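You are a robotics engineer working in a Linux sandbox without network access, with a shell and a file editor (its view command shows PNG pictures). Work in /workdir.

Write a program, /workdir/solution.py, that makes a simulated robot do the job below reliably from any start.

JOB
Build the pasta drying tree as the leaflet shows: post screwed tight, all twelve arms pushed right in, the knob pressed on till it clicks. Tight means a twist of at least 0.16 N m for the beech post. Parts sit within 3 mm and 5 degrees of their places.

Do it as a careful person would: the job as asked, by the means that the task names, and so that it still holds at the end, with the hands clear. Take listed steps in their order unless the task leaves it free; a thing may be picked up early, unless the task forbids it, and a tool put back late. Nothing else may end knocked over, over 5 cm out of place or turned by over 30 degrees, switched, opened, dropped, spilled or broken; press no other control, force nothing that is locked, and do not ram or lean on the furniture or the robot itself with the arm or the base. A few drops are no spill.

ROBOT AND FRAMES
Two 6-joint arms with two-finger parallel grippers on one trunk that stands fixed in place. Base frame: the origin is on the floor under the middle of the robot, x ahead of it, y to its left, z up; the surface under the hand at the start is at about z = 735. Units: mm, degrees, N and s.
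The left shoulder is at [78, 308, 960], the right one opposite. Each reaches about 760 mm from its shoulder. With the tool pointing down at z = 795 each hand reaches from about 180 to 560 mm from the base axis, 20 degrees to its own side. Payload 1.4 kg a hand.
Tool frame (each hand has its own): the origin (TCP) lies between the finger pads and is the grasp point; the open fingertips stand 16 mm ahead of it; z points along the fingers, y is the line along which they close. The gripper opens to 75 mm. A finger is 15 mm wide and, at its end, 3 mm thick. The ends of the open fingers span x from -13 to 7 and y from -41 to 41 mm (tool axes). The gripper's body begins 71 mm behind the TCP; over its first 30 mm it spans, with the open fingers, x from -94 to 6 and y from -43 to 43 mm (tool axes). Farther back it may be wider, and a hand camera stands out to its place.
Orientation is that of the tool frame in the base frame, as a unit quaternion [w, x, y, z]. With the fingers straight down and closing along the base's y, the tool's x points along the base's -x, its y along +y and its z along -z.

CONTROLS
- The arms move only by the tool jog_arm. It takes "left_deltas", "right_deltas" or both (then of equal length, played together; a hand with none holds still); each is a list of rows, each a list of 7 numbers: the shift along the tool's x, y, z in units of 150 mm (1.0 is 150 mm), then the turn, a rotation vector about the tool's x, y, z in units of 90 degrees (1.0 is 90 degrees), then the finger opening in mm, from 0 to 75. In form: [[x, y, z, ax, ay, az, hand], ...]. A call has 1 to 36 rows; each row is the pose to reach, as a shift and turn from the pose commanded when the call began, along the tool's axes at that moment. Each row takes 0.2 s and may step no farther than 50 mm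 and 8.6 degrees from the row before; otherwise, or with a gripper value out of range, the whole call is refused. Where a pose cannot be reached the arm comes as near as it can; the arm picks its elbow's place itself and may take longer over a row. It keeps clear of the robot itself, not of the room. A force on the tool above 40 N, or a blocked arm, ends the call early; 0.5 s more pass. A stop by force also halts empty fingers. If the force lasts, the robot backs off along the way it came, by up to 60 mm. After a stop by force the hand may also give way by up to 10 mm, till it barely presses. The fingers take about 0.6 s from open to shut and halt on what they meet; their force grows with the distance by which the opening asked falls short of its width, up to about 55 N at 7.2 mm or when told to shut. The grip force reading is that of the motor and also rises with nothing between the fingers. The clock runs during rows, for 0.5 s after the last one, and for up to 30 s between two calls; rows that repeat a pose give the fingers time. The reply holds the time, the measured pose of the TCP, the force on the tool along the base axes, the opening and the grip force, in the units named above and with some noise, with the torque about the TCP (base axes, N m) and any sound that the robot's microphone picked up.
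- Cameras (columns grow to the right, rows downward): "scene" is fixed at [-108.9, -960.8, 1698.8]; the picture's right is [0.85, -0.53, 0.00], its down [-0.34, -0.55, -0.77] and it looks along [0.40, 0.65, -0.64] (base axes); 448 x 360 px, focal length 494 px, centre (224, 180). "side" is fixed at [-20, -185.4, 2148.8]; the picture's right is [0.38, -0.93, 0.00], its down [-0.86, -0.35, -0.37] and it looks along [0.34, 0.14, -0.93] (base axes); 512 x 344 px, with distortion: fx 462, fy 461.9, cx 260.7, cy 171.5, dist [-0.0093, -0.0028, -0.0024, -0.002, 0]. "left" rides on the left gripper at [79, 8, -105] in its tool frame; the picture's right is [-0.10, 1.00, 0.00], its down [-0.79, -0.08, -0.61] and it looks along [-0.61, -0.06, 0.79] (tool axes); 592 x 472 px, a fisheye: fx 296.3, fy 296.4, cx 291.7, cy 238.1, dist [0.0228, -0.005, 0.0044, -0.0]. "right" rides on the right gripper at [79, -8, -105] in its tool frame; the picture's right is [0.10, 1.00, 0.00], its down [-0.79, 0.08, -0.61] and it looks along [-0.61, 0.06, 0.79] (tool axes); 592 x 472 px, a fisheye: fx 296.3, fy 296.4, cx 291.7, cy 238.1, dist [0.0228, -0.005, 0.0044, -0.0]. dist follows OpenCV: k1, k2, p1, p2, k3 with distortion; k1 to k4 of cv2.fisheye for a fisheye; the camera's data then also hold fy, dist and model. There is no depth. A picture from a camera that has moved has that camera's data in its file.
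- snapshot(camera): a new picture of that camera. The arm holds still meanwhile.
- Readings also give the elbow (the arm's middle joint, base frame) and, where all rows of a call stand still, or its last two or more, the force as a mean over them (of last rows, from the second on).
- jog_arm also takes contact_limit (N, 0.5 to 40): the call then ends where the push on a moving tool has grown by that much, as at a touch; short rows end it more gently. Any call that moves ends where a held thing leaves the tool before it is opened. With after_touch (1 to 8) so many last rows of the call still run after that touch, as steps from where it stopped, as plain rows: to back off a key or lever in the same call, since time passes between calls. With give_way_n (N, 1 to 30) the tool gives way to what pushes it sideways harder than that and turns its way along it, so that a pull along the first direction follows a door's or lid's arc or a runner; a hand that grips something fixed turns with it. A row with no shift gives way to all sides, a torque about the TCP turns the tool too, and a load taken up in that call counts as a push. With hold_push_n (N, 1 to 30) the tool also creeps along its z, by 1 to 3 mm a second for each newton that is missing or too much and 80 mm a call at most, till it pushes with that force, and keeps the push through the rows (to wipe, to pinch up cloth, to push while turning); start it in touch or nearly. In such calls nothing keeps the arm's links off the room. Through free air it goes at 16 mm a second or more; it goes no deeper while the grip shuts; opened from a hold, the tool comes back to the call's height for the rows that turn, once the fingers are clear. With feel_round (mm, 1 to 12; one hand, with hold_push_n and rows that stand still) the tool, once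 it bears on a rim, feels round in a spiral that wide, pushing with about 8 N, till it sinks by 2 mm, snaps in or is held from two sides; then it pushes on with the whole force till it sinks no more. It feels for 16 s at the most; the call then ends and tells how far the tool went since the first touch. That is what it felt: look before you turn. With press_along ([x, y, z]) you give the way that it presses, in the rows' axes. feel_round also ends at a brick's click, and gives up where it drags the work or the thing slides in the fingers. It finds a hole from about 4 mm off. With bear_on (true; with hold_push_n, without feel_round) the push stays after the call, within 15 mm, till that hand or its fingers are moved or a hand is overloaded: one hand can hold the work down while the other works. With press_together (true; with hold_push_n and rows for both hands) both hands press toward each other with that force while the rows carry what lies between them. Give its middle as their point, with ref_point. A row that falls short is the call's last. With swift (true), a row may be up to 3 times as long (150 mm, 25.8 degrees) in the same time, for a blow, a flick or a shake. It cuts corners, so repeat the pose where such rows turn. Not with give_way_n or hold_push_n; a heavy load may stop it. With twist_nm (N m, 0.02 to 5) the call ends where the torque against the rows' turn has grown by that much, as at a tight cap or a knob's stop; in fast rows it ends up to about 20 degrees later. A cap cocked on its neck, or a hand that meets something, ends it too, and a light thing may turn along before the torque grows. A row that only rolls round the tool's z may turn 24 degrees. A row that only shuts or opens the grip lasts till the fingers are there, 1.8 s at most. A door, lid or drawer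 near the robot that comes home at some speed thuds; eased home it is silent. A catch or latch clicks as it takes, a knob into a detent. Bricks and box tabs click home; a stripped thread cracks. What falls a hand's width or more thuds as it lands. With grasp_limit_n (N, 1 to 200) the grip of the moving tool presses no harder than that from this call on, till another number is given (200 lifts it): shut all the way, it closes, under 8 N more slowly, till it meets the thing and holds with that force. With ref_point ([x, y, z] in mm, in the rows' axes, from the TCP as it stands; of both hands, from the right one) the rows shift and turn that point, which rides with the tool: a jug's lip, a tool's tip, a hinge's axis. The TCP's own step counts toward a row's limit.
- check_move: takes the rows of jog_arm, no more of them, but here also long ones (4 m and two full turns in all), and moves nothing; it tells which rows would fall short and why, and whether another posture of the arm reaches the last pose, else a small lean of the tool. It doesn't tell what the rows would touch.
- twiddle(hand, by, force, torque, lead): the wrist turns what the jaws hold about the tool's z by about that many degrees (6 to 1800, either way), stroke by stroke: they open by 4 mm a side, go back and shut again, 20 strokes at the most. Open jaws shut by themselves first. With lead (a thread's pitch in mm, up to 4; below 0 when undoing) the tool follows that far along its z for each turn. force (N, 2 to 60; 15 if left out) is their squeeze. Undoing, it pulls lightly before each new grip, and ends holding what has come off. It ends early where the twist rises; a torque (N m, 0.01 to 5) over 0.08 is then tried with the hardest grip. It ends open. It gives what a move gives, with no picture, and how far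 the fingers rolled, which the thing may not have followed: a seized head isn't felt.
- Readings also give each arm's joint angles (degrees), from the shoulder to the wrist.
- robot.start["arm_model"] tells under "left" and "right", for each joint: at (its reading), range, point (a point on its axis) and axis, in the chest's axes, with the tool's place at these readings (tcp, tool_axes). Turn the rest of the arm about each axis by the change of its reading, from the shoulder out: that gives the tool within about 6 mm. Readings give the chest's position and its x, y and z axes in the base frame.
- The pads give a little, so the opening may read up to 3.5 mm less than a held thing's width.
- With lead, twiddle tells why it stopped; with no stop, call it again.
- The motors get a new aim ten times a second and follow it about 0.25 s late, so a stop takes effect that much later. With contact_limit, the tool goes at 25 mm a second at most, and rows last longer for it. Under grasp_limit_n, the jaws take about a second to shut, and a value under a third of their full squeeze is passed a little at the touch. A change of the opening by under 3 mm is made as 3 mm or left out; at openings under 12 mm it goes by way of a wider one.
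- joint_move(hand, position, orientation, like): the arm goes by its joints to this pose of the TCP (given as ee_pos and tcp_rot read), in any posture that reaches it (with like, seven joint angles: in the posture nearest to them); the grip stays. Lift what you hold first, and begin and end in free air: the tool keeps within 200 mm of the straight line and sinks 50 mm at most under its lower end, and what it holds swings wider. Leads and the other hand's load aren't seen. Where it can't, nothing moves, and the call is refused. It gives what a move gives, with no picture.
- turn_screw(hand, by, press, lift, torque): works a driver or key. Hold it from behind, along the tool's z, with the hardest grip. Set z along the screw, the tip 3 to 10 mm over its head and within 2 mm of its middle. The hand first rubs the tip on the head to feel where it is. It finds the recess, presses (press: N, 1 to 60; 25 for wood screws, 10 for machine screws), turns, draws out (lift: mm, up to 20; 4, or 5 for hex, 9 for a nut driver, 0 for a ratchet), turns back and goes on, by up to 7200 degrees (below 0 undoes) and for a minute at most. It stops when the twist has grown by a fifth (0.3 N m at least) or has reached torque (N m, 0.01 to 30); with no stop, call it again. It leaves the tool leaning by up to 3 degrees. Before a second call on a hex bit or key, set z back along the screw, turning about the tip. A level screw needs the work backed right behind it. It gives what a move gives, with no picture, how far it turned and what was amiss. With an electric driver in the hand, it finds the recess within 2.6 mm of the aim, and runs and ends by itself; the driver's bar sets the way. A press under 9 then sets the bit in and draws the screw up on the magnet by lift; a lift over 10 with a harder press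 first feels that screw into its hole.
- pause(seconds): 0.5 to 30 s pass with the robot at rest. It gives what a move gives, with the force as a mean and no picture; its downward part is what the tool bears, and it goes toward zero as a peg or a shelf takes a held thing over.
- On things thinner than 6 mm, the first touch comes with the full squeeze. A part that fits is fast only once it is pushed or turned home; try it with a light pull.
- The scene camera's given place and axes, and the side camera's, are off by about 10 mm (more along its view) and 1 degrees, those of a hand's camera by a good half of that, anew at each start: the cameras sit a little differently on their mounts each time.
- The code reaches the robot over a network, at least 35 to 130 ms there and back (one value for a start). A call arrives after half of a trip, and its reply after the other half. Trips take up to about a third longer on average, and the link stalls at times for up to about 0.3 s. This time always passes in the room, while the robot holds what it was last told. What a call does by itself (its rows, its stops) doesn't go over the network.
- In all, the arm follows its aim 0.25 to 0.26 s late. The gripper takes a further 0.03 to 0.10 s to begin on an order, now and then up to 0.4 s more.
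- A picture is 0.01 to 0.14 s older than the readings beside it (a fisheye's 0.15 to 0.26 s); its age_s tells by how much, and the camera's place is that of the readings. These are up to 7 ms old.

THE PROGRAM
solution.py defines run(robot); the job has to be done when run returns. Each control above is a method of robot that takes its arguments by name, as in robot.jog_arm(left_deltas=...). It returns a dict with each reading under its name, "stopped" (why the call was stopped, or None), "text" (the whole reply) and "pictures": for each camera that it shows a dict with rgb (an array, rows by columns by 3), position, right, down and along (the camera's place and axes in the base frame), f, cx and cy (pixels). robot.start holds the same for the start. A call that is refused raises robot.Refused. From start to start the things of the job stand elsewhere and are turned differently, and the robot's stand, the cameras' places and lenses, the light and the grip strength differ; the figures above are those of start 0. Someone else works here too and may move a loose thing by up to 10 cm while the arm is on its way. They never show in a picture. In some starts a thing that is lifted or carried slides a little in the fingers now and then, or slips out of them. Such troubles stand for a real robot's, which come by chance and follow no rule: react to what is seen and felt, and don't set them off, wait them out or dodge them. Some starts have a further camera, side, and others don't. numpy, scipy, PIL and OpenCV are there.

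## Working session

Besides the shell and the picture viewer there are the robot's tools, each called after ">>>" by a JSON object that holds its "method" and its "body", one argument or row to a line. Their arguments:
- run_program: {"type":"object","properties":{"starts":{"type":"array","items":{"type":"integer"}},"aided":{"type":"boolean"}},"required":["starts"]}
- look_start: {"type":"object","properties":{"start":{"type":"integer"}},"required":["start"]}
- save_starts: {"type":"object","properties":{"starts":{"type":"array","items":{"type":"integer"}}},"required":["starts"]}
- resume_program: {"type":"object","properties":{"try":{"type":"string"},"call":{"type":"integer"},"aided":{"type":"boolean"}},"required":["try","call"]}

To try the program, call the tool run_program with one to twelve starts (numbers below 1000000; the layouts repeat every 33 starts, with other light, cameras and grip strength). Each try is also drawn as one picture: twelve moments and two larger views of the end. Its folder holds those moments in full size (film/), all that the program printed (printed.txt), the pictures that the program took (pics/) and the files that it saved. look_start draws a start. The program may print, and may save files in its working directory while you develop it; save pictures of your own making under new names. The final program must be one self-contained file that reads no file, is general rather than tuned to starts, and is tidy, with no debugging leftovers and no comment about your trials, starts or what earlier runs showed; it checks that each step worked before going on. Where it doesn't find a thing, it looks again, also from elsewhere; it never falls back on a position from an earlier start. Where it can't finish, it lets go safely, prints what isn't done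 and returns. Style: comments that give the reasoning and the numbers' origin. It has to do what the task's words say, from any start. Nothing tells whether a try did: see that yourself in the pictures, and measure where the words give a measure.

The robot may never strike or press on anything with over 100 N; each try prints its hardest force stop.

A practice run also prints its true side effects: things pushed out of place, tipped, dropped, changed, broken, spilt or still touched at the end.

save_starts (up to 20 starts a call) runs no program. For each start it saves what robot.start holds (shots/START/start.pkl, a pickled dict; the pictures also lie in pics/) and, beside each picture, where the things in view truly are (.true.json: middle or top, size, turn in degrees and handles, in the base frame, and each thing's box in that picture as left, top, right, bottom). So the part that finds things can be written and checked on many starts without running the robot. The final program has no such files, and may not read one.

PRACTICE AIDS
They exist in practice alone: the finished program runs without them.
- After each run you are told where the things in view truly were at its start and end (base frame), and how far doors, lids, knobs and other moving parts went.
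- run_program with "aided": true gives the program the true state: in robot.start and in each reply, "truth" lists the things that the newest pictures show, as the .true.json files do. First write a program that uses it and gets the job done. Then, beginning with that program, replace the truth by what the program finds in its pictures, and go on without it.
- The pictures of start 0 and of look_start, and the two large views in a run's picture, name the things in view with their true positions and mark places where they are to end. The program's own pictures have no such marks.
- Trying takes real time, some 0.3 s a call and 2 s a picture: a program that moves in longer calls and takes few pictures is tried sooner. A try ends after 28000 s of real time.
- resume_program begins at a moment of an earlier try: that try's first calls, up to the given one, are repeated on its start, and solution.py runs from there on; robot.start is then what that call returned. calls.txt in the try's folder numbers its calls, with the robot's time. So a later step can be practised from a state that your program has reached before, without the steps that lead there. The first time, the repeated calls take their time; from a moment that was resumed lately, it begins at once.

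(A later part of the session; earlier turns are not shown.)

```bash
cd /workdir && cat src/p3_motion.py
```

```text
# ---------------------------------------------------------------- moving

# The hand without its fingers, as balls (x, y, z, radius) in the tool frame.
BODY_BALLS = np.array([[x, y, -92, 22] for x in (-15, -44, -73) for y in (-23, 23)]
                      + [[-88, y, -77, 8] for y in (-35, 0, 35)]
                      + [[-44, 0, -128, 44], [-44, 0, -166, 48], [79, 0, -105, 20], [52, 0, -118, 14],
                         [22, 0, -130, 16]])
SIGHT_BALLS = np.array([[55, 0, -50, 3], [35, 0, 0, 3]])  # the camera's view of what lies before the fingers
# Where check_move finds the robot itself: the slab that carries the arms, and round each upper arm.
SLAB_MIDDLE, SLAB_HALF, UPPER_ARM_R = 832 * Z, np.array([178.0, 443, 35]), 58.0
CLUTTER_H = 13.0                                # the post's holder, the only low thing not tracked
LEAFLET_H = 290.0
TRAVEL, BRISK, STEADY, GENTLE = 70.0, 40.0, 20.0, 6.0   # mm a row of 0.2 s; a degree counts as 5 mm
GIVE = np.array([0.17, 0.15, 0.33, 3.0, 3.6, 5.7])      # degrees per N m, from each joint's lag under load


def pointing(azimuth_, pitch, roll=0.0):
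    """Tool axes for fingers that point down, raised by pitch towards this azimuth."""
    return spin(2, azimuth_) @ spin(1, -np.asarray(pitch)) @ TOOL_DOWN @ spin(2, roll)


def backed(T, by):
    return T @ frame(p=-np.multiply.outer(by, Z))


def combinations(*values):
    return [v.ravel() for v in np.meshgrid(*values, indexing="ij")]


def cell_of(points):
    index = np.rint((points[..., :2] - GRID[0, 0, :2]) / CELL).astype(int)
    return tuple(np.moveaxis(np.clip(index, 0, np.array(GRID.shape[:2]) - 1), -1, 0))


def distance_to(cells):
    return CELL * cv2.distanceTransform(np.uint8(~cells), cv2.DIST_L2, 5)


def paced(path, pace):
    """Rows along a dense joint path, each of at most pace, easing in and out."""
    tools = chain(1, path)[0]
    steps = np.maximum(norm(np.diff(place(tools), axis=0)), 5 * np.maximum(
        norm(rotvec(tools[1:, :3, :3] @ np.swapaxes(tools[:-1, :3, :3], 1, 2))),
        1.2 * abs(np.diff(path, axis=0)).max(1)))
    run = np.r_[0, np.cumsum(steps + 1e-6)]
    count = int(np.ceil(run[-1] / pace + (1.4 if pace > GENTLE else 0)))
    sizes = np.minimum(np.minimum(np.arange(1, count + 1) * 0.55, np.arange(count, 0, -1) * 0.45), 1)
    at = run[-1] * (np.cumsum(sizes) / sizes.sum() if pace > GENTLE else np.arange(1, count + 1) / count)
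    return np.column_stack([np.interp(at, run, joint) for joint in path.T])


def through(stations, count=16):
    return np.vstack([np.linspace(a, b, count) for a, b in zip(stations, stations[1:])])


def pushing(arm, path, force):
    """The joint path told so far beyond itself that the tool, held to it, exerts this force."""
    tool, points, axes = chain(arm.side, path)
    return path + GIVE * dot(axes, np.cross(place(tool)[..., None, :] - points,
                                            np.asarray(force)[..., None, :])) / 1000


class Rig(Tracker):
    """The robot's two arms among the things: moves in true space, and pictures."""

    def __init__(self, robot):
        super().__init__()
        self.robot = robot
        self.clutter = self.leaflet = np.full(GRID.shape[:2], 1e3)     # distances seen from above
        self.variety = 0.0                      # grows after mishaps, so that plans do not repeat
        self.stopped, self.heard = None, ""
        self.note(robot.start)
        for arm in self.arms:
            arm.told = arm.read

    def other(self, arm):
        return self.arms[arm is self.arms[0]]

    def held(self, arm):
        return [t for t in self.things if t.holder is arm]

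    def note(self, reply):
        for arm in self.arms:
            if arm.name + "_ee_pos" in reply:
                w, x, y, z = reply[arm.name + "_tcp_rot"]
                arm.heed(frame(Rotation.from_quat([x, y, z, w]).as_matrix(), reply[arm.name + "_ee_pos"]))
                arm.width = reply[arm.name + "_gripper_width"]
                arm.force, arm.torque = (np.array(reply[arm.name + k]) for k in ("_force", "_wrist_torque"))
        return reply

    # ---- room

    def hand_balls(self, arm, width=None, load=True):
        """Balls in the tool frame that cover the hand and what it holds."""
        hand = [finger_balls(max(arm.grip, arm.width) if width is None else width), BODY_BALLS]
        for thing in self.held(arm) if load else []:
            for _, a, b, r in thing.solids_at(thing.pose):
                run = np.linspace(a, b, 2 + int(norm(b - a) / 15))
                inset = np.clip(np.minimum(norm(run - a), norm(run - b)), 0.7 * r, r) if norm(b - a) else r
                hand.append(np.c_[run, inset * np.ones(len(run))])
        return np.vstack(hand)

    @staticmethod
    def true_balls(arm, q, hand, rough=False):
        """Centres and radii of the hand's balls and of some along the forearm, for each joint pose."""
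        tool, points, _ = chain(arm.side, q + (arm.error[OFFSET] if rough else arm.bend(q.mean(0))))
        links = [points[:, 3] + t * (points[:, k] - points[:, 3]) for k, t in ((4, 0.5), (2, 0), (2, 0.25), (2, 0.5))]
        centres = np.concatenate([carry(tool, hand[:, :3]), np.stack(links, 1)], 1)
        return carry(arm.base(), centres), np.r_[hand[:, 3], 48, 48, 40, 40]

    @staticmethod
    def own_room(arm, q, hand):
        """The hand's distance to the robot itself, by the readings, as the robot judges it.

        The wrist also stays 100 mm ahead of the first axis, where a pose has only one posture.
        """
        tool, points, _ = chain(arm.side, q)
        hand = np.vstack([hand, SIGHT_BALLS])
        centres = carry(tool, hand[:, :3])
        outside = abs(centres - SLAB_MIDDLE) - SLAB_HALF
        slab = norm(np.maximum(outside, 0)) + np.minimum(outside.max(-1), 0)
        way, off = unit(points[:, 2:3] - points[:, 1:2]), centres - points[:, 1:2]
        link = norm(off - np.clip(dot(off, way), -90, UPPER_ARM)[..., None] * way) - UPPER_ARM_R
        ahead = dot(points[:, 4] - points[:, 0], heading(-arm.side * q[:, 0]))
        return np.minimum((np.minimum(slab, link) - hand[:, 3]).min(1), ahead - 100)

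    def clearance(self, arm, q, without=(), width=None, load=True, partner=None, rough=False):
        """For each joint pose, the least distance to the table, the things and the robot.

        The other arm counts at the joint poses given as partner, else where it is.
        """
        hand, other = self.hand_balls(arm, width, load), self.other(arm)
        centres, radii = self.true_balls(arm, q, hand, rough)
        height, cells = centres[..., 2] - TABLE, cell_of(centres)
        room = np.minimum.reduce([height, np.maximum(self.clutter[cells], height - CLUTTER_H),
                                  np.maximum(self.leaflet[cells], height - LEAFLET_H)])
        low, high = centres.min((0, 1)) - 110, centres.max((0, 1)) + 110
        for _, a, b, r in self.solids(list(without) + self.held(arm), frames=True):
            if (np.maximum(a, b) + r < low).any() or (np.minimum(a, b) - r > high).any():
                continue
            length, off = norm(b - a), centres - a
            if length:
                run = off @ unit(b - a)
                side = np.sqrt(np.maximum(np.einsum("...i,...i", off, off) - run ** 2, 0)) - r
                end = abs(run - length / 2) - length / 2
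                room = np.minimum(room, np.where(np.minimum(side, end) > 0, np.hypot(side, end), np.maximum(side, end)))
            else:
                room = np.minimum(room, norm(off) - r)
        for theirs in [other.told] if partner is None else partner:
            middles, sizes = self.true_balls(other, theirs[None], self.hand_balls(other, load=False))
            # The robot keeps a wide berth between one arm's links and anything of the other.
            links = [np.arange(len(r)) >= len(r) - 4 for r in (radii, sizes)]
            apart = cdist(centres.reshape(-1, 3), middles[0]).reshape(room.shape + (-1,)) - sizes
            room = np.minimum(room, (apart - np.where(np.logical_or.outer(*links), 42, 10)).min(-1))
        return np.minimum((room - radii).min(1), self.own_room(arm, q, hand))

    def ease(self, arm, tools, without, width, backs=(0,)):
        """How comfortably an empty hand takes these poses, also backed off; -inf where it cannot."""
        q = np.array([arm.rough_reading_for(backed(tools, by)) for by in backs])
        slack = leeway(q).min(0)
        score, good = np.full(slack.shape, -np.inf), slack > 4
        if good.any():
            room = np.min([self.clearance(arm, at[good], without, width, False, (), True) for at in q], 0)
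            score[good] = np.where(room > -1, np.minimum(slack[good], 20) + 4 * np.minimum(room, 6), -np.inf)
        return score + self.variety * self.random.normal(size=score.shape)

    def route(self, arm, goal, berth):
        """A clear joint path: straight if it can be, else by the nearest of many random stations."""
        start = arm.told
        ends = self.clearance(arm, np.array([start, goal]))
        spread = np.array([18, 16, 18, 25, 20, 25])
        tries = [[start, goal]]
        for size in np.linspace(0.3, 2, 300):
            t = np.sort(self.random.beta(0.7, 0.7, (1 + len(tries) % 3, 1)), 0)
            lean = spread * self.random.normal(size=(len(t), 6)) - [4, 12, 8, 0, 0, 0]
            stations = start + t * (goal - start) + size * (0.15 + 3.4 * t * (1 - t)) * lean
            tries.append([start, *np.clip(stations, LOWEST + [4, 4, 22, 4, 15, 4], HIGHEST - [4, 4, 4, 4, 15, 4]), goal])
        best = (-np.inf, None)
        for stations in tries:
            path = through(stations, 40 // (len(stations) - 1))
            # The berth is for cut corners and lag; near the ends only what they have is asked.
            run = np.r_[0, np.cumsum(norm(np.diff(path, axis=0)))]
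            wanted = np.minimum(berth, np.minimum(ends[0] + run / 2, ends[1] + (run[-1] - run) / 2) - 2)
            spare = (self.clearance(arm, path) - wanted).min()
            if spare >= 0:
                return path
            best = max(best, (spare, path), key=lambda found: found[0])
        dbg("route short by", best[0], ends)  #D
        if best[0] < 8 - berth:
            raise Mishap(f"no clear way for the {arm.name} arm")
        return best[1]

    def arc(self, arm, begin, centre, angle, shift=(0, 0, 0)):
        """The joint path of the true tool from a pose round an upright axis."""
        return np.array([arm.reading_for(shifted(swung(begin, centre, t * angle * Z), t * np.asarray(shift)))
                         for t in np.linspace(0, 1, 2 + int(abs(angle) / 5))])

    def line(self, arm, goal, start=None, relative=False):
        """The joint path of a straight move of the true tool.

        With relative, the way from the measured pose is added to the told one, so that whatever
        friction and load hold the arm back by stays allowed for.
        """
        first = arm.q if relative else arm.told if start is None else start
        begin = arm.tool(first)
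        twist = gap(begin, goal)
        count = 2 + int(max(norm(twist[:3]) / 25, norm(twist[3:]) / 10))
        path = np.array([arm.reading_for(nudged(begin, t * twist)) for t in np.linspace(0, 1, count)])
        return path + (arm.told - arm.q if relative else 0)

    def within_reach(self, arm, path, width=None):
        """A joint path, cut short where it nears a joint's stop or the robot itself."""
        path = through(path, 4)
        room = np.minimum(leeway(path) - 1, self.own_room(arm, path, self.hand_balls(arm, width)))
        return path[:np.argmax(np.r_[room, -np.inf] < min(0, room[0] - 2))]

    # ---- calls

    def play(self, moves, **options):
        """Runs rows of joint readings with their openings, {arm: [(q, grip), ...]}; False if cut short."""
        moves = {arm: rows for arm, rows in moves.items() if rows}
        for arm, rows in moves.items():
            if leeway(np.array([q for q, _ in rows])).min() < -20:     # a hard push is told up to so far beyond
                raise Mishap(f"the {arm.name} arm does not reach")
        length, done = max(map(len, moves.values()), default=0), 0
        moves = {arm: rows + rows[-1:] * (length - len(rows)) for arm, rows in moves.items()}
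        while done < length:
            deltas, count, swift = {}, min(36, length - done), False
            for arm, rows in moves.items():
                tools = chain(arm.side, [arm.told] + [q for q, _ in rows[done:done + count]])[0]
                local = inv(tools[0]) @ tools[1:]
                turns, steps = rotvec(local[:, :3, :3]), inv(tools[:-1]) @ tools[1:]
                count = min(count, 1 + np.argmax(np.r_[norm(turns)[:-1] > 150, True]))
                swift |= norm(place(steps)).max() > 49 or norm(rotvec(steps[:, :3, :3])).max() > 8.4
                deltas[arm] = np.c_[place(local) / 150, turns / 90, [g for _, g in rows[done:done + len(local)]]]
            reply = self.note(self.robot.jog_arm(
                **{arm.name + "_deltas": rows[:count].tolist() for arm, rows in deltas.items()},
                **options, **({"swift": True} if swift else {})))
            done += count
            self.stopped = reply["stopped"]
            self.heard += str(reply.get("heard") or "")
            cut = self.stopped or any("out of reach" in key or "as far as" in key for key in reply)
            for arm, rows in moves.items():
                arm.told, arm.grip = rows[done - 1]
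            for arm in self.arms if cut else []:    # both are then commanded to where they were
                arm.told, arm.trust = arm.read, 0
            dbg_play(self, moves, reply, count, options)  #D
            for arm in self.arms:
                if self.held(arm) and arm.width < 0.6 * self.held(arm)[0].width:
                    raise Mishap(f"the {self.held(arm)[0].name} slipped out of the {arm.name} hand")
            if cut:
                return False
        return True

    def catch_up(self, arms):
        """After a stop the commanded pose is only roughly known; readings in free air tell it anew."""
        for arm in arms:
            if not arm.load:
                arm.trust += 1
                arm.told = arm.told + (arm.read - arm.told) / arm.trust

    @staticmethod
    def rows(arm, path, pace, grip=None):
        return [(q, arm.grip if grip is None else grip) for q in paced(path, pace)]

    def still(self, arm, count=1, grip=None):
        return [(arm.told, arm.grip if grip is None else grip)] * count

    def travel(self, goals, grip=None, berth=20):
        """Takes arms to joint readings by clear ways, empty hands with this opening.

        Where the robot finds a way too near itself, the arms go one at a time and wider.
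        """
        moves = {arm: self.rows(arm, self.route(arm, q, berth), TRAVEL, None if self.held(arm) else grip)
                 for arm, q in goals.items()}
        if self.play({arm: rows + rows[-1:] for arm, rows in moves.items()}):
            return self.catch_up(goals)
        if self.stopped or berth > 40:
            raise Mishap("an arm was stopped on its way")
        for arm, q in goals.items():
            self.travel({arm: q}, grip, berth + 20)

    def glide(self, goals, pace=STEADY, relative=False, grip=None, **options):
        """Straight moves to true tool poses."""
        moves = {arm: self.rows(arm, self.line(arm, T, relative=relative), pace, grip)
                 for arm, T in goals.items()}
        return self.play({arm: rows + rows[-1:] for arm, rows in moves.items()}, **options)

    def settle(self, goals, within=0.7):
        """Small moves till the measured poses are the wanted ones, whatever friction holds back."""
        for _ in range(3):
            off = {arm: gap(arm.tool(), T) for arm, T in goals.items()}
            late = {arm: T for arm, T in goals.items()      # friction reads up to 10 N; more is a touch
                    if norm(off[arm] * [1, 1, 1, 1.5, 1.5, 1.5]) > within and norm(arm.force) < 10}
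            if not late or not self.glide(late, GENTLE, relative=True):
                break

    def squeeze(self, openings, **options):
        """Opens or shuts the fingers; such a row lasts till they are there."""
        self.play({arm: self.still(arm, 2, grip) for arm, grip in openings.items()}, **options)

    def picture(self, arm):
        view = View(arm, self.robot.snapshot(camera=arm.name)["pictures"][arm.name])
        self.drift(arm, view.q)
        return view

    def look(self, arm, *things):
        """A picture, and how well each of these things fits it. Only the first may have moved far."""
        view = self.picture(arm)
        return view, [self.see(view, thing, doubt=thing is things[0]) for thing in things]

    def viewpoint(self, arm, target, back, unlike=(), partner=None):
        """Joint readings that point the hand at a target from a free side, across these azimuths."""
        turn, pitch, roll = combinations(np.arange(-180, 180, 15), (25, 40, 55, 70), (0, -40, 40, -80, 80))
        tools = backed(frame(pointing(turn, pitch, roll), target), back)
        q = arm.rough_reading_for(tools)
        cost = (norm(q - arm.told) / 12 + abs(roll) / 8 + abs(pitch - 50) / 3 + 2 * np.maximum(0, 15 - leeway(q))
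                + sum(weight * np.cos((turn - angle) * RAD) ** 6 for angle, weight in unlike))
        good = np.flatnonzero(leeway(q) > 5)
        room = self.clearance(arm, q[good], width=75, partner=partner) if len(good) else np.zeros(1)
        if room.max() < 12:
            raise Mishap(f"no place for the {arm.name} camera")
        best = good[np.argmin(cost[good] + np.where(room > 12, np.maximum(0, 35 - room), np.inf))]
        dbg("viewpoint", turn[best], pitch[best], roll[best], cost[best], unlike)  #D
        return arm.reading_for(tools[best])
```

```bash
cd /workdir && cat src/p4_job.py
```

```text
# ---------------------------------------------------------------- handling

# Joint readings from which the two cameras see the whole table from some 40 cm up. The wrist
# turns both ways between them, so that its errors can be told from the other joints'.
SURVEY = np.array([[-5, -5, 92, 86, 90, 0], [5, 12, 78, 72, 95, 75],
                   [30, 5, 85, 70, 90, 0], [-5, 10, 80, 78, 85, -80]], float)
REST = np.array([-35.0, 0, 90, 85, 90, 0])      # out to the side, clear of the tree and the other arm
HOVER = 60.0                                    # how far short of a grasp the hand stops to look
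SPARE = 18.0                                    # how much wider than a thing the fingers open
AROUND = np.arange(0, 360, 15)
IN_THE_PADS = np.array([1, 0, 1, 0, 1, 0])      # a held thing can slide along them, and turn between them


def knob_grasps(turns, pitches, back=4):
    """By the ball; at pitch 0 from straight above a standing knob."""
    turn, pitch = combinations(turns, pitches)
    return backed(frame(pointing(turn, pitch), BALL_Z * Z), back)


def rod_grasps(turns, heights, leans, backs=(4,), flips=(0,)):
    """From the side of the post or a dowel, leaning towards its origin; at turn 0 along its x."""
    turn, height, lean, back, flip = combinations(turns, heights, leans, backs, flips)
    return backed(frame(pointing(turn, 90 - lean, flip), height[:, None] * Z), back)


def flat(shift, turn):
    """The spread of a thing that rests at a known height."""
    return np.array([shift, shift, 0.4, 0.1, 0.1, turn])


class Handler(Rig):
    """Picks things up and puts them down."""

    passing = None                              # a thing that is only being taken elsewhere
    tree = None                                 # foot and post once they are joined, and all that is added

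    def scene(self, *first):
        """The things worth fitting to a picture, these ones first."""
        return list(first) + [t for t in self.things
                              if t.solids and t.pose is not None and not t.holder and t not in first]

    def check(self, arm, thing, complaint):
        """Looks at a thing and its surroundings; it has to be where it is thought to be."""
        if (self.look(arm, *self.scene(thing))[1][0] or 0) < 0.5:
            raise Mishap(f"the {thing.name} {complaint}")

    def free_table(self, without):
        """For each cell, the distance to anything on the table but these things."""
        return np.minimum(self.clutter, distance_to(covered(self.solids(without, frames=True), 0)))

    def crowd(self, thing):
        """The loose things of its kind that lie within a finger's room of a thing."""
        line = carry(thing.pose, np.outer(np.linspace(0, DOWEL_L, 8), Z))
        return [t for t in self.scene() if t.name == thing.name and t is not thing and not t.fast
                and to_segment(line, *t.solids_at(t.pose)[0][1:3]).min() < RACK_PITCH - 7]

    def opening(self, thing):
        return min(75, thing.width + (SPARE / 3 if self.crowd(thing) else SPARE))

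    def picking(self, arm, thing, tools):
        """How well a hand gets at a thing. At a pinch, its slim fingers wedge a crowd apart."""
        score = self.ease(arm, tools, [thing], self.opening(thing), (0, HOVER))
        if score.max() == -np.inf and self.crowd(thing):
            score = self.ease(arm, tools, [thing] + self.crowd(thing), self.opening(thing), (0, HOVER)) - 60
        return score

    def rest(self, *arms):
        self.travel({arm: REST for arm in arms if norm(arm.told - REST) > 4})

    def take(self, picks):
        """Grips things, {arm: (thing, grasp in its frame)}, after a last look at each from close by."""
        self.rest(*(arm for arm in self.arms if arm not in picks and not self.held(arm)))
        goals = {arm: arm.reading_for(backed(thing.pose @ grasp, HOVER)) for arm, (thing, grasp) in picks.items()}
        self.travel(goals, min(self.opening(thing) for thing, _ in picks.values()))
        moves = {}
        for arm, (thing, grasp) in picks.items():
            self.loosen(thing, thing.freedom * [1, 1, 1, 0.5, 0.5, 0.5])
            # A dowel in its hole is seen end on against the post, so the tree is the better guide.
            self.check(arm, self.tree if self.tree and thing.fast else thing, "is not where it was")
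            halfway = self.line(arm, backed(thing.pose @ grasp, HOVER / 2))
            rows = self.rows(arm, np.vstack([halfway, self.line(arm, thing.pose @ grasp, halfway[-1])]), STEADY)
            moves[arm] = rows + rows[-1:]
        if not self.play(moves):
            raise Mishap("a hand met something on its way to a grasp")
        self.settle({arm: thing.pose @ grasp for arm, (thing, grasp) in picks.items()}, 2.5)
        # A finger that bears on the table would rub as it shuts.
        self.glide({arm: shifted(arm.tool(), 1.5 * Z) for arm in picks if arm.force[2] > 10}, GENTLE)
        self.squeeze({arm: 0 for arm in picks}, grasp_limit_n=200)
        missed = [arm for arm, (thing, _) in picks.items() if abs(arm.width + 1 - thing.width) > 3]
        for arm, (thing, grasp) in picks.items():
            if arm not in missed:
                # The flat pads bring what they close on into their middle plane, the tool's y = 0.
                pose, height = inv(arm.tool()) @ thing.pose, grasp[2, 3]
                axis = unit(pose[:3, 2] * [1, 0, 1])
                pose = along(axis, carry(pose, height * Z) * [1, 0, 1] - height * axis, pose[:3, 0])
                self.put(thing, arm.tool() @ pose, 0.3 * np.ones(6), arm)
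                self.loosen(thing, IN_THE_PADS, arm.tool())
                arm.load = thing.weight
        if missed:
            raise Mishap(f"the {missed[0].name} hand missed the {picks[missed[0]][0].name}")

    def lift(self, arms, by=45):
        """Lifts what the hands hold straight up, and sees how it sits in the fingers."""
        paths = {arm: self.line(arm, shifted(arm.tool(), by * Z), relative=True) for arm in arms}
        self.play({arm: self.rows(arm, self.within_reach(arm, path), STEADY) for arm, path in paths.items()})
        for arm in arms:
            self.see_held(self.picture(arm), *self.held(arm))

    def see_held(self, view, thing, slides=(0, 3, 10)):
        """Fits a held thing. It may have slid by about these mm, but the farther, the better it has to fit."""
        before, best = self.P.copy(), (0.6, None)
        for rung, slide in enumerate(slides):
            self.loosen(thing, slide * IN_THE_PADS, thing.holder.tool())
            fit = self.match(view, thing)
            self.P = before.copy()
            if fit and not fit.surprising and fit.share - 0.08 * rung >= best[0]:
                best = fit.share - 0.08 * rung, fit
            if best[0] > 0.85:
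                break
        if best[1]:
            self.learn(best[1])
        return bool(best[1])

    def let_go(self, arm, spread, pose=None):
        """From now on the held thing stands by itself; the fingers have yet to open."""
        thing, = self.held(arm)
        self.put(thing, thing.world() if pose is None else pose, spread)
        arm.load = 0.0

    def withdraw(self, *arms):
        """Opens the fingers and backs them off."""
        moves = {}
        for arm in arms:
            opening = min(75, arm.width + SPARE) if arm.grip == 0 else arm.grip
            path = self.within_reach(arm, self.line(arm, backed(arm.tool(), HOVER), arm.read), opening)
            moves[arm] = [(arm.read, arm.grip)] + [(arm.read, opening)] * 3 + self.rows(arm, path, BRISK, opening)
            moves[arm] += moves[arm][-1:]
        if self.play(moves):
            self.catch_up(arms)

    def plan(self, thing, grasps, targets, costs):
        """The arm, grasp and target with which a thing is best moved; None if there are none."""
        best, opening = (-np.inf, None), thing.width + SPARE
        for arm in self.arms:
            if self.held(arm):
                continue
            picking = self.picking(arm, thing, thing.pose @ grasps)
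            picking -= 0.4 * thing.weight * abs(grasps[:, 2, 3] - thing.solids[0].b[2] / 2)
            order = [i for i in np.argsort(-picking)[:150] if picking[i] > -np.inf]
            tools = targets @ grasps[order][:, None]
            hope = picking[order][:, None] - costs + np.minimum(leeway(arm.rough_reading_for(tools)), 20)
            for i, j in [np.unravel_index(np.argsort(-hope, None)[:700], hope.shape)] if order else []:
                score = picking[order][i] - costs[j] + self.ease(arm, tools[i, j], [thing], opening, (0, HOVER))
                k = score.argmax()
                if score[k] > best[0]:
                    best = score[k], (arm, grasps[order[i[k]]], targets[j[k]])
        dbg("plan", thing.name, best[0], best[1] and (best[1][0].name, place(best[1][2]), (thing.pose @ best[1][1])[:3, 2], (best[1][2] @ best[1][1])[:3, 2]))  #D
        return best[1]

    def put_down(self, arm, target):
        thing, = self.held(arm)
        self.travel({arm: arm.reading_for(shifted(target @ inv(thing.pose), 35 * Z))})
        self.glide({arm: shifted(target @ inv(thing.pose), -0.5 * Z)}, 10, relative=True)
        self.let_go(arm, [4, 4, 1, 1, 1, 4], target)
        self.withdraw(arm)

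    def move(self, thing, arm, grasp, target):
        """Picks a thing up and puts it down on the table again."""
        self.passing = thing
        self.take({arm: (thing, grasp)})
        self.lift([arm])
        self.put_down(arm, target)
        self.passing = None
        self.check(arm, thing, "did not stay as it was put down")

    def places(self, thing, lying):
        """Poses on free table, lying (with x down) or standing, and what their nearness to things costs."""
        length, radius = thing.solids[-1].b[2] * lying, thing.width / 2
        x, y, turn = combinations(np.arange(240, 580, 30), np.arange(-480, 490, 30), np.arange(0, 360, 30))
        middles = np.c_[x, y, 0 * x + TABLE + lying * (radius - 0.5)]
        under = middles + np.linspace(-0.5, 0.5, 9)[:, None, None] * length * heading(turn)
        free = self.free_table([thing])[cell_of(under)].min(0) - radius
        poses = frame(spin(2, turn) @ along(X if lying else Z, x=-Z)[:3, :3], under[0])
        cost = np.maximum(0, 45 - free) + norm(middles - place(thing.world())) / 30
        return poses[free > 15], cost[free > 15]

    def lay_down(self, thing, grasps, next_grasps, takers):
        """Lays a round thing in the open, where one of these arms finds one of the next grasps easy."""
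        targets, cost = self.places(thing, True)
        order = np.argsort(cost)[:1200]
        targets, cost = targets[order], cost[order]
        cost -= np.max([self.ease(arm, targets @ grasp, [thing], thing.width + SPARE, (0, HOVER))
                        for arm in takers for grasp in next_grasps], 0)
        order = np.argsort(cost)[np.unique(np.geomspace(1, np.isfinite(cost).sum() + 1, 170).astype(int) - 1)]
        roll = inv(along(thing.pose[:3, 2], place(thing.pose), -Z)) @ thing.pose
        plan = self.plan(thing, grasps, targets[order] @ roll, cost[order])
        if plan is None:
            raise Mishap(f"no way to move the {thing.name}")
        self.move(thing, *plan)

    def put_away(self, arm):
        """Puts what a hand holds on the table, standing or lying as it now is."""
        thing, = self.held(arm)
        now = thing.world()
        lying = now[2, 2] < 0.7
        targets, cost = self.places(thing, lying)
        order = np.argsort(cost)[:600]
        targets = targets[order] @ (inv(along(now[:3, 2], place(now), -Z)) @ now if lying else frame())
        for above in (0, 4, 8, 16):             # the fingers may reach below a thin thing
            score = self.ease(arm, shifted(targets, above * Z) @ inv(thing.pose), [thing], thing.width + SPARE)
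            if score.max() > -np.inf:
                return self.put_down(arm, shifted(targets[np.argmax(score - cost[order])], above * Z))
        raise Mishap(f"no place to put the {thing.name} down")
```

```bash
cd /workdir && sed -n 1,300p src/p5_post.py
```

```text
# ---------------------------------------------------------------- the job

FOOT_DRAG = 7.0                                 # N that slide the foot over the table
STROKE_LEAN = 19.0                              # with more, the gripper's body would touch the post
STROKE_GRASP = rod_grasps([0], [85], [STROKE_LEAN])[0]      # low, so that a stroke cannot tip the foot
CLUTCH = 30.0                                   # N of grip: turns the foot along, slips before it strips
THREAD_TURN = 1080.0                            # the thread is three turns long
FACING = 15.0                                   # a level is fitted with its holes so far left of the y axis
# Near the outer end and inside the rack's rail; the second depth takes a dowel off the bare table.
DOWEL_GRASPS = rod_grasps([0], (98, 92), (33, 27), (7, 12), [180])
ROLL = np.linspace(12, 35, 6)                   # the higher the level, the more the hands roll forwards
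AGAINST_SAG = np.array([-1.8, -0.6])            # aimed high and far: a touch drags a tip down and nearer
END_FOR_END = frame(spin(0, 180), DOWEL_L * Z)
GONE = 0.35                                     # a thing that is elsewhere fits by less, a half hidden one by more
TRIES_A_STEP, MISHAPS = 6, 20                   # when to give up


def middle(pose):
    return carry(pose, DOWEL_L / 2 * Z)


class Job(Handler):

    def __init__(self, robot):
        super().__init__(robot)
        self.racks = {arm: self.add("rack", RACK, RACK_RAILS) for arm in self.arms}
        self.foot = self.add("foot", FOOT, STUD, width=2 * STUD_R)
        self.post = self.add("post", POST, width=2 * POST_R, weight=0.26)
        self.knob = self.add("knob", KNOB, width=2 * BALL_R)
        self.foot.fast = True
        self.dowels = []                        # the arms that are not yet part of the tree
        self.spot = None                        # where the tree is built
        self.screwed, self.tight, self.level, self.capped = 0.0, False, 0, False

    def retire(self, *things):
        for thing in things:
            self.things.remove(thing)

    # ---- finding

    def review(self, views, *things):
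        """Fits things to pictures taken before; for each, how well it fits those that show it.

        From one side a thing may pass for another behind it, so the best fit counts only half.
        """
        fits = []
        for view in views:
            self.drift(view.arm, view.q)
            fits.append([self.see(view, thing, doubt=False) for thing in things])
        shown = [[fit for fit in column if fit is not None] or [0] for column in zip(*fits)]
        dbg("review", [(t.name, np.array(column)) for t, column in zip(things, shown)])  #D
        return np.array([(max(column) + np.mean(column)) / 2 for column in shown])

    def adopt(self, thing, guesses, views, spread):
        """Takes the likeliest of the guessed poses and fits it."""
        thing.pose = None
        if guesses:
            self.put(thing, max(guesses, key=lambda pose: sum(v.likeness(thing, pose) for v in views)), spread)
            if self.review(views, thing) > 0.7:
                return True
        thing.pose = None
        return False

    def find_racks(self, views):
        """A rack's six dowels make a known pattern, which calibrates the arm above it."""
        for arm, rack in self.racks.items():
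            own = [view for view in views if view.arm is arm]
            pose, best = guess_rack(own, arm.side)
            if pose is None:
                raise Mishap(f"the {arm.name} rack was not found")
            self.put(rack, pose, flat(4, 2))
            self.drift(arm, best.q)
            self.tie(rack, best)
            self.review(sorted(own, key=lambda view: norm(view.q - best.q)), rack)
        if self.review(views, *self.racks.values()).min() < 0.65:
            raise Mishap("the racks were not found")
        for rack in self.racks.values():
            for _, a, b, _ in rack.solids_at(rack.pose):
                self.dowels.append(self.add("dowel", DOWEL, width=2 * DOWEL_R))
                self.put(self.dowels[-1], along(b - a, a, -Z), flat(1, 0.3))
                self.loosen(self.dowels[-1], [0, 0, 5, 0, 0, 0], self.dowels[-1].pose)
            rack.solids = []

    def find_foot(self, views):
        return self.adopt(self.foot, guess_foot(views), views, flat(8, 0.1))

    def find_post(self, views):
        post = self.post
        post.solids, post.holes = POST[:1], []
        found = self.adopt(post, guess_post(views, self.solids([post], frames=True)), views, [6, 6, 5, 2, 2, 2])
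        post.solids, post.holes = list(POST), list(HOLES)
        if not found:
            return False
        pose, score = turned_to_holes(views, post.pose, HOLES, may_flip=post.pose[2, 2] < 0.5)
        self.put(post, pose, [3, 3, 3, 1, 1, 1])
        self.loosen(post, [0, 0, 2, 0, 0, 3], pose)
        return score > 0.8 and self.review(views, post) > 0.7

    def find_knob(self, views):
        return self.adopt(self.knob, guess_knob(views), views, [4, 4, 1, 3, 3, 10])

    def find_tree(self, views):
        """The foot tells where the tree is; its arms, or else its holes, tell how it is turned."""
        tree = self.tree
        whole = Thing("tree", tree.solids + tree.frame)

        def best_turned(poses, turns):
            return max((pose @ frame(spin(2, turn)) for pose in poses for turn in turns if self.level or not turn),
                       key=lambda pose: sum(view.likeness(whole, pose) for view in views))

        last, tree.holes = tree.pose, tree.holes * bool(self.level)
        guess = best_turned([last] + [shifted(foot, FOOT_H * Z) for foot in guess_foot(views)], range(0, 180, 6))
        if not self.adopt(tree, [guess], views, flat(8, 3)):
            self.put(tree, last, flat(8, 5))    # much of it may be hidden; the next close look will tell
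            if not self.tight:
                self.find_fallen_post(views)
        elif self.level:
            tree.pose = best_turned([tree.pose], np.arange(-6, 7, 1.5))
        elif self.tight and not self.find_holes(views):
            raise Mishap("the post's holes were not found")

    def find_fallen_post(self, views):
        """If the post lies on the table again, it and the foot are parts once more."""
        self.things += [self.foot, self.post]
        self.foot.pose = self.post.holder = None
        if self.find_post(views) and self.post.pose[2, 2] < 0.7:
            self.retire(self.tree)
            self.tree = None
        else:
            self.retire(self.foot, self.post)

    def find_dowel(self, dowel, views):
        """A lost arm lies somewhere, or sticks in one of the holes in hand."""
        known = self.solids(frames=True)

        def is_new(pose):
            return min(to_segment(middle(pose), s.a, s.b) for s in known) > DOWEL_R + 2

        holes = [self.tree.pose @ in_hole(self.level, half, depth) for half in (0, 1)
                 for depth in (6, 12, HOLE_DEPTH) if self.tight]
        dowel.fast = self.adopt(dowel, list(filter(is_new, holes)), views, [1.5, 1.5, 1, 2, 2, 2])
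        if dowel.fast or self.adopt(dowel, guess_dowel(views, known), views, [4, 4, 4, 3, 3, 3]) and is_new(dowel.pose):
            return True
        dowel.pose = None
        return False

    def find_holes(self, views):
        tree = self.tree
        pose, score = turned_to_holes(views, tree.pose, HOLES, may_flip=False)
        dbg("hole slide", pose[2, 3] - tree.pose[2, 3])  #D
        tree.pose, tree.holes = frame(pose[:3, :3], place(tree.pose)), list(HOLES)
        self.loosen(tree, [0, 0, 0, 0, 0, 4])
        return score > 0.25 and self.review(views, tree) > 0.5

    def map_table(self, views):
        """Where low things lie that are not tracked, or the table ends, and where the leaflet is."""
        bare = np.max([from_above([view], TABLE)["table"] for view in views], 0) > 0.6
        bare |= covered(self.solids(frames=True), 7)
        other = cv2.morphologyEx(np.uint8(~bare), cv2.MORPH_OPEN, np.ones((3, 3))) > 0
        self.clutter = distance_to(other)
        # The leaflet leans away, so from here it covers the plane from its lower edge backwards.
        white = (from_above(views, TABLE)["marble"] > 0.5) & other & (GRID[..., 0] > 520)
        self.leaflet = distance_to(cv2.morphologyEx(np.uint8(white), cv2.MORPH_OPEN, np.ones((7, 7))) > 0)

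    def survey(self):
        """Looks over the whole table, and searches anew for whatever is not where it was."""
        views = []
        for q in SURVEY:
            goals = {}
            for arm in self.arms:               # each as low as the tree and what the hand holds allow
                poses = (q + self.variety * self.random.uniform(-1, 1, 6) * [1, 0.5, 0.5, 0, 1, 3]
                         + np.outer(np.arange(6), [-4, -3, -7, 6, 0, 0]))
                goals[arm] = poses[np.minimum(self.clearance(arm, poses, width=75, partner=()), 30).argmax()]
            self.travel(goals, 75)
            for arm in self.arms:
                views.append(self.picture(arm))
                if not self.held(arm):
                    self.see_fingers(views[-1])
        if any(rack.solids for rack in self.racks.values()):
            self.find_racks(views)
        if self.tree:
            self.find_tree(views)
        known = [thing for thing in self.scene() if thing is not self.tree]
        for thing in known:
            self.loosen(thing, 3 * thing.freedom)
        for thing, fit in zip(known, self.review(views, *known)):
            if fit < 0.65:
                thing.pose = None
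        for thing, find in ((self.foot, self.find_foot), (self.post, self.find_post), (self.knob, self.find_knob)):
            if thing in self.things and thing.pose is None and not find(views):
                thing.pose = None
                raise Mishap(f"the {thing.name} was not found")
        for dowel in self.dowels:
            if dowel.pose is None and not self.find_dowel(dowel, views):
                break
        self.map_table(views)
        if self.tree is None:
            self.spot = self.work_spot([self.knob, self.post])

    # ---- making room

    def work_spot(self, without):
        """Where both arms reach well, clear of the racks, with a free way for the foot to get there."""
        x, y = combinations(np.arange(330, 470, 10), np.arange(-130, 140, 10))
        spots, now = np.c_[x, y, 0 * x + TABLE], place(self.foot.pose)
        free = self.free_table([self.foot] + without) - FOOT_R
        way = free[cell_of(now + np.linspace(0, 1, 15)[:, None, None] * (spots - now))]
        wanted = np.minimum(12, free[cell_of(now)] + np.linspace(0, 30, 15))[:, None]
        dowels = [s for dowel in self.dowels if dowel.pose is not None for s in dowel.solids_at(dowel.pose)]
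        apart = np.min([to_segment(spots, s.a, s.b) for s in dowels], 0)
        # Beyond these bounds a wrist nears its stop, or an arm its full stretch, at the lowest holes.
        beyond = np.maximum.reduce([y - 90, -70 - y, x - 440, 0 * x])
        cost = (20 * np.maximum(0, wanted - way).max(0) + np.maximum(0, 220 - apart) + 3 * beyond
                + (x - 390) ** 2 / 100 + y ** 2 / 400 + 0.05 * norm(spots - now))
        dbg("spot", spots[cost.argmin()], cost.min(), apart[cost.argmin()], way[:, cost.argmin()].min())  #D
        return spots[cost.argmin()]

    def park_knob(self):
        """Stands the knob up where the tree's arms will not overhang it.

        A lying knob is taken aslant one way and set down aslant the other way. Where its
        surroundings forbid that, it is first laid down in the open.
        """
        knob = self.knob
        foot = place((self.tree or self.foot).pose)
        for _ in range(4):
            x, y = combinations(np.arange(240, 540, 20), np.arange(-540, 550, 20))
            spots = np.vstack([np.c_[x, y, 0 * x + TABLE], np.r_[place(knob.pose)[:2], TABLE]])
            short = np.maximum.reduce([260 - norm(spots - self.spot), 130 - to_segment(spots, foot, self.spot),
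                                       75 - self.free_table([knob])[cell_of(spots)], 0 * spots[:, 0]])
            stands = knob.pose[2, 2] > 0.9
            if stands and short[-1] < short.min() + 25:
                return
            cost = short + norm(spots - place(knob.pose)) / 25
            good = [i for i in np.argsort(cost) if short[i] < short.min() + 15]
            turn, i = combinations(np.arange(0, 360, 30), good[:120:4])
            plan = self.plan(knob, knob_grasps(AROUND, (0, 15, 30) if stands else (-52, -47, -42, 42, 47, 52)),
                             frame(spin(2, turn), spots[i]), cost[i])
            if plan:
                self.move(knob, *plan)
            else:
                pitches = np.outer([1, -1], [60, 75, 90, 105, 120, 135]).ravel()
                self.lay_down(knob, knob_grasps(np.arange(0, 360, 7.5), pitches, 8), knob_grasps([0], [52]), self.arms)
        raise Mishap("the knob would not stand")

    def stud_grasp(self, arm, to):
        """The best grasp of the stud by the fingertips for dragging the foot to a place, and its ease.

        The stud slides along the pads, so they had better close along the way.
        """
        turn, pitch, roll = combinations(np.arange(-90, 91, 15), (0, 15, 30, 40, 48), (0, -45, 45, -90, 90))
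        grasps = backed(frame(pointing(turn, pitch, roll), (FOOT_H + 9) * Z), 10)
        score = np.min([self.ease(arm, frame(p=at) @ grasps, [self.foot], 30, (0, HOVER))
                        for at in np.linspace(place(self.foot.pose), to, 4)], 0) - pitch / 8 - abs(roll) / 20
        score += 10 * abs(grasps[:, :3, 1] @ unit(to - place(self.foot.pose)))
        score[abs(grasps[:, 2, 1]) > 0.2] = -np.inf     # the lower finger would meet the foot
        return inv(frame(self.foot.pose[:3, :3])) @ grasps[score.argmax()], score.max()

    def slide_foot(self, arm, to):
        """Drags the foot by its stud, taking a third of its weight off the table."""
        foot = self.foot
        for near_enough in (20, 20, 30):
            if norm(to - place(foot.pose)) < near_enough:
                return
            grasp, score = self.stud_grasp(arm, to)
            if score == -np.inf:
                raise Mishap("the foot is out of reach")
            self.take({arm: (foot, grasp)})
            way = (to - place(foot.world())) * [1, 1, 0]
            goal = shifted(arm.tool(), way)
            path = self.line(arm, goal)
            rows = self.rows(arm, np.vstack([path[0], pushing(arm, path, FOOT_DRAG * unit(way) + 3 * Z)]), 15)
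            if self.play({arm: rows + rows[-1:]}) and norm(place(goal - arm.tool())) > 6:
                self.glide({arm: shifted(arm.tool(), place(goal - arm.tool()) * [1, 1, 0])}, 10, relative=True)
            self.let_go(arm, flat(8, 0.1), frame(p=np.r_[place(arm.tool() @ inv(grasp))[:2], TABLE]))
            self.withdraw(arm)
            self.check(arm, foot, "got away")
        if norm(to - place(foot.pose)) > 30:
            raise Mishap("the foot did not slide to its place")

    # ---- setting one thing on another

    def centre_over(self, arm, base, height):
        """Holds a thing 5 mm over a point on the base's axis, and returns the tool's pose for touching it.

        One view tells depth poorly, so the other hand looks from two sides.
        """
        thing, = self.held(arm)
        helper = self.other(arm)
        self.loosen(thing, [1, 0.5, 1, 0.5, 1, 0.5], arm.tool())
        view = self.picture(arm)
        self.see_held(view, thing)
        self.see(view, base)
        unlike = [(azimuth(arm.tool()[:3, 2]), 15)]
        for turn in range(6):
            if turn < 2:
                self.travel({helper: self.viewpoint(helper, carry(base.pose, (height + 15) * Z), 110, unlike)}, 75)
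                unlike.append((azimuth(helper.tool()[:3, 2]), 80))
```

```bash
cd /workdir && sed -n 300,510p src/p5_post.py
```

```text
                unlike.append((azimuth(helper.tool()[:3, 2]), 80))
            view, (fit,) = self.look(helper, base)
            if (fit or 0) < GONE:
                raise Mishap(f"the {base.name} is not where it was")
            seen, now = self.see_held(view, thing), thing.world()
            goal = along(Z, carry(base.pose, (height + (5 if turn else 12)) * Z), now[:3, 0])
            off = gap(now, goal)
            dbg(thing.name, "off", off)  #D
            # The circling that follows finds some 3 mm, so each further look asks for less.
            if turn > 1 and (seen or turn > 3) and max(norm(off[:2]), norm(off[3:])) < 0.5 + turn / 2:
                return shifted(goal, -5 * Z) @ inv(thing.pose)
            self.glide({arm: goal @ inv(thing.pose)}, GENTLE, relative=True)
        raise Mishap(f"the {thing.name} could not be centred")

    def feel(self, seats, force, wide):
        """Rows that take tools to poses and circle there with a light push; seats: {arm: (pose, way)}.

        Friction holds a tip still, so the circles are wider than the offset that they find.
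        """
        moves = {}
        for arm, (seat, way) in seats.items():
            count = np.arange(20)
            radii = wide * np.minimum(np.minimum(count / 9, 1), (19 - count) / 3)
            circles = (radii[:, None] * heading(55 * count)) @ along(way)[:3, :3].T
            path = np.vstack([paced(self.line(arm, seat, arm.q), 3),
                              pushing(arm, np.array([arm.reading_for(shifted(seat, by)) for by in circles]), force * way)])
            moves[arm] = [(q + arm.told - arm.q, 0) for q in path]
        return moves

    def holds(self, arm):
        """Tries what was just set on with a light pull; if it has taken, the foot's 9 N keep it down.

        The pull lifts a free hand by 7 mm or more, a held one by 3 at the most.
        """
        low = arm.tool()
        self.play({arm: [(pushing(arm, arm.q, pull * Z), 0) for pull in (0, 4, 8, 8, 8)]})
        dbg("rise", (arm.tool() - low)[2, 3])  #D
        if (arm.tool() - low)[2, 3] < 4.8:
            self.play({arm: [(arm.reading_for(low), 0)] * 2})
            return True
        self.glide({arm: shifted(low, 25 * Z)})
        return False

    # ---- the post

    def stroke_range(self, arm, grasp, at):
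        """The widest clockwise run (120 at most) in which a hand can hold the upright post: span, start."""
        turns = np.arange(270, -271, -10)
        tools = frame(spin(2, turns), at) @ grasp
        q = arm.rough_reading_for(tools)
        good = (leeway(q) > 8) & (self.ease(arm, tools, [self.post, self.foot, self.tree], 75) > 25)
        (span, start), begin = (0, 0), 0
        for i in range(1, len(turns)):
            if not (good[i] and good[i - 1] and abs(q[i] - q[i - 1]).max() < 25):
                begin = i
            span, start = max((span, start), (turns[begin] - turns[i], turns[begin]))
        return min(span, 120), start - max(0, span - 120) / 2

    def plan_post(self):
        """The arm and the grasp that can both pick the post up and start it on its thread, or None."""
        best = (40, None)
        for arm in self.arms:
            for height, lean in zip(*combinations(np.arange(65, 190, 15), (STROKE_LEAN, 5))):
                span = self.stroke_range(arm, rod_grasps([0], [height], [lean])[0], self.spot + FOOT_H * Z)[0]
                grasps = rod_grasps(np.arange(0, 360, 10), [height], [lean])
                tools = self.post.pose @ grasps
                score = (self.ease(arm, tools, [self.post], 2 * POST_R + SPARE, (0, HOVER)) - 12 * tools[:, 2, 2]
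                         + span / 6 + lean / 4 - abs(height - 90) / 10)
                if span >= 50 and score.max() > best[0]:
                    best = score.max(), (arm, grasps[score.argmax()])
                    note = height, lean, span  #D
        dbg("post plan", best[0], best[1] and (best[1][0].name, note))  #D
        return best[1]

    def holding_upright(self, arm, at, part):
        """Joint readings that hold the post upright at a place, so far through a stroke; and its span."""
        grasp = inv(self.post.pose)
        grasp = frame(spin(2, -azimuth(grasp[:3, 2]))) @ grasp
        span, start = self.stroke_range(arm, grasp, at)
        if span == 0:
            raise Mishap("the post cannot be held upright")
        return arm.reading_for(frame(spin(2, start - part * span), at) @ grasp), span

    def fetch_post(self):
        foot, post = self.foot, self.post
        reach = {arm: self.stud_grasp(arm, place(foot.pose))[1] for arm in self.arms}
        if min(reach.values()) < 25:
            # Only one hand gets at the foot, and that one may be needed for the post.
            self.slide_foot(max(reach, key=reach.get), self.work_spot([]))
            self.spot = self.work_spot([post])
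        plan = self.plan_post()
        if plan is None:
            self.lay_down(post, rod_grasps(AROUND, np.arange(50, 200, 15), (-15, 0, 15), flips=(0, 180)),
                          rod_grasps([0], [95], [STROKE_LEAN]), self.arms)
            plan = self.plan_post()
        if plan is None:
            raise Mishap("the post is out of reach")
        self.take({plan[0]: (post, plan[1])})
        self.lift([plan[0]], 50)

    def mount_post(self):
        """Brings the foot to the work spot and starts the post on its thread."""
        foot, post = self.foot, self.post
        arm, helper = post.holder, self.other(post.holder)
        if norm(self.spot - place(foot.pose)) > 20:
            self.travel({arm: self.holding_upright(arm, np.array([400, 400 * arm.side, TABLE + 70]), 0.5)[0]})
            self.slide_foot(helper, self.spot)
        # Under a firm push the post's end hardly slides, so later tries feel lighter, wider and deeper.
        for push, wide, deeper in ((5, 3.5, 3), (1, 5, 5), (1, 6.5, 8)):
            self.rest(helper)
            q, span = self.holding_upright(arm, carry(foot.pose, (FOOT_H + STUD_H + 22) * Z), 0)
            self.travel({arm: q})
            seat = shifted(self.centre_over(arm, foot, FOOT_H + STUD_H), -deeper * Z)
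            self.rest(helper)
            lag, centre = arm.told - arm.q, place(seat @ post.pose)
            turning = pushing(arm, paced(self.arc(arm, seat, centre, -span, -Z), BRISK), -5 * Z)
            self.play({arm: self.feel({arm: (seat, -Z)}, push, wide)[arm] + [(q + lag, 0) for q in turning]})
            if self.holds(arm):
                self.tree, self.screwed, arm.load = self.add("tree", TREE), span, 0.0
                self.put(self.tree, frame(p=np.r_[place(post.world())[:2], TABLE + FOOT_H]), flat(3, 0.1))
                self.retire(foot, post)
                return
        raise Mishap("the post does not take the thread")

    def swing_back(self, arm, start):
        """Opens the fingers round the post and takes them to where a stroke starts."""
        centre = place(self.tree.pose)
        back = wrap(start - azimuth(arm.tool()[:3, 2]) - 60) + 60
        ending = frame(spin(2, start - back), centre) @ STROKE_GRASP
        path = np.vstack([self.line(arm, ending, arm.read), self.arc(arm, ending, centre, back)])
        self.play({arm: [(arm.read, 72)] * 2 + self.rows(arm, path, TRAVEL, 72)})

    def stroke(self, arm, start, angle, shift):
        """Grips the post and turns it clockwise; returns the twist at the end."""
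        centre = place(self.tree.pose)
        path = self.arc(arm, frame(spin(2, start), centre) @ STROKE_GRASP, centre, -angle, shift)
        self.play({arm: [(path[0], grip) for grip in (72, 52, 0, 0)] + self.rows(arm, path, 60, 0)},
                  grasp_limit_n=CLUTCH)
        dbg("twist", arm.torque)  #D
        if abs(arm.width + 1 - 2 * POST_R) > 4:
            raise Mishap(f"the {arm.name} hand missed the post")
        now = np.r_[place(arm.tool() @ inv(STROKE_GRASP))[:2], centre[2]]
        self.put(self.tree, frame(spin(2, -angle) @ self.tree.pose[:3, :3], now), flat(3, 8))
        return arm.torque[2]

    def facing(self):
        """By how much the holes of the level in hand are turned left from the y axis."""
        return azimuth(self.tree.pose[:3, 0]) + HOLE_TURN * self.level - 90

    def screw_post(self):
        """Turns the post till the foot turns along, and on till the lowest holes face the hands.

        The foot's friction on the table, some 0.4 N m (12 N at about 50 mm, friction 0.7), is
        then the twist on the thread: well over the 0.16 N m asked. The other hand watches the
        foot. A stroke gives up to two signs, its twist and the foot's turn; three are asked for.
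        """
        tree = self.tree
        ranges = {arm: self.stroke_range(arm, STROKE_GRASP, place(tree.pose)) for arm in self.arms}
        arm = max(self.arms, key=lambda arm: ranges[arm][0] + 25 * (arm.grip == 0))
        helper, (span, start) = self.other(arm), ranges[arm]
        if span < 40:
            raise Mishap("the post is out of reach")
        if helper.grip == 0:
            self.withdraw(helper)
        begin = frame(spin(2, start), place(tree.pose)) @ STROKE_GRASP
        if arm.grip:
            self.rest(helper)
            self.travel({arm: arm.reading_for(backed(begin, HOVER))}, 72)
            self.glide({arm: begin})
        else:
            self.swing_back(arm, start)
        sweep = self.arc(arm, begin, place(tree.pose), -span)[::6]
        self.travel({helper: self.viewpoint(helper, carry(tree.pose, 50 * Z), 145, partner=sweep)}, 75)
        before, twist, signs = None, 0, 0
        left, angle, follows = None, span, 1.0
        for _ in range(28):
            tree.holes = []
            view, (fit,) = self.look(helper, tree)
            if (fit or 0) < GONE:
                raise Mishap("the tree is not where it was")
            pattern = veins(view, place(tree.pose))
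            if before is not None and self.screwed > THREAD_TURN - 150:
                signs += int(has_turned(before, pattern)) + int(twist > 0.15)
            before, self.tight = pattern, self.tight or signs >= 3
            if self.tight:
                if not self.find_holes([view, self.picture(arm)]):
                    raise Mishap("the post's holes were not found")
                was, left = left, (self.facing() - FACING + 15) % 180 - 15
                dbg("facing", wrap(self.facing(), 180), left)  #D
                if left < 7:
                    self.withdraw(arm)
                    self.rest(*self.arms)
                    return
                if was is not None:             # the pads creep, so the tree makes only a part of a stroke
                    follows = np.clip((wrap(was - left - 60, 180) + 60) / angle + 0.15, 0.4, 1)
                angle = min(span, 7 + left / follows)
            twist = self.stroke(arm, start, angle, self.homeward(angle / 10) - (not signs) * THREAD_PITCH * angle / 360 * Z)
            self.screwed += angle
            self.swing_back(arm, start)
        raise Mishap("the post does not get tight")

    def homeward(self, most):
        """A shift of the tree towards the work spot; while it turns it slides easily."""
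        way = (self.spot - place(self.tree.pose)) * [1, 1, 0]
        return unit(way) * np.clip(norm(way) - 8, 0, most)
```

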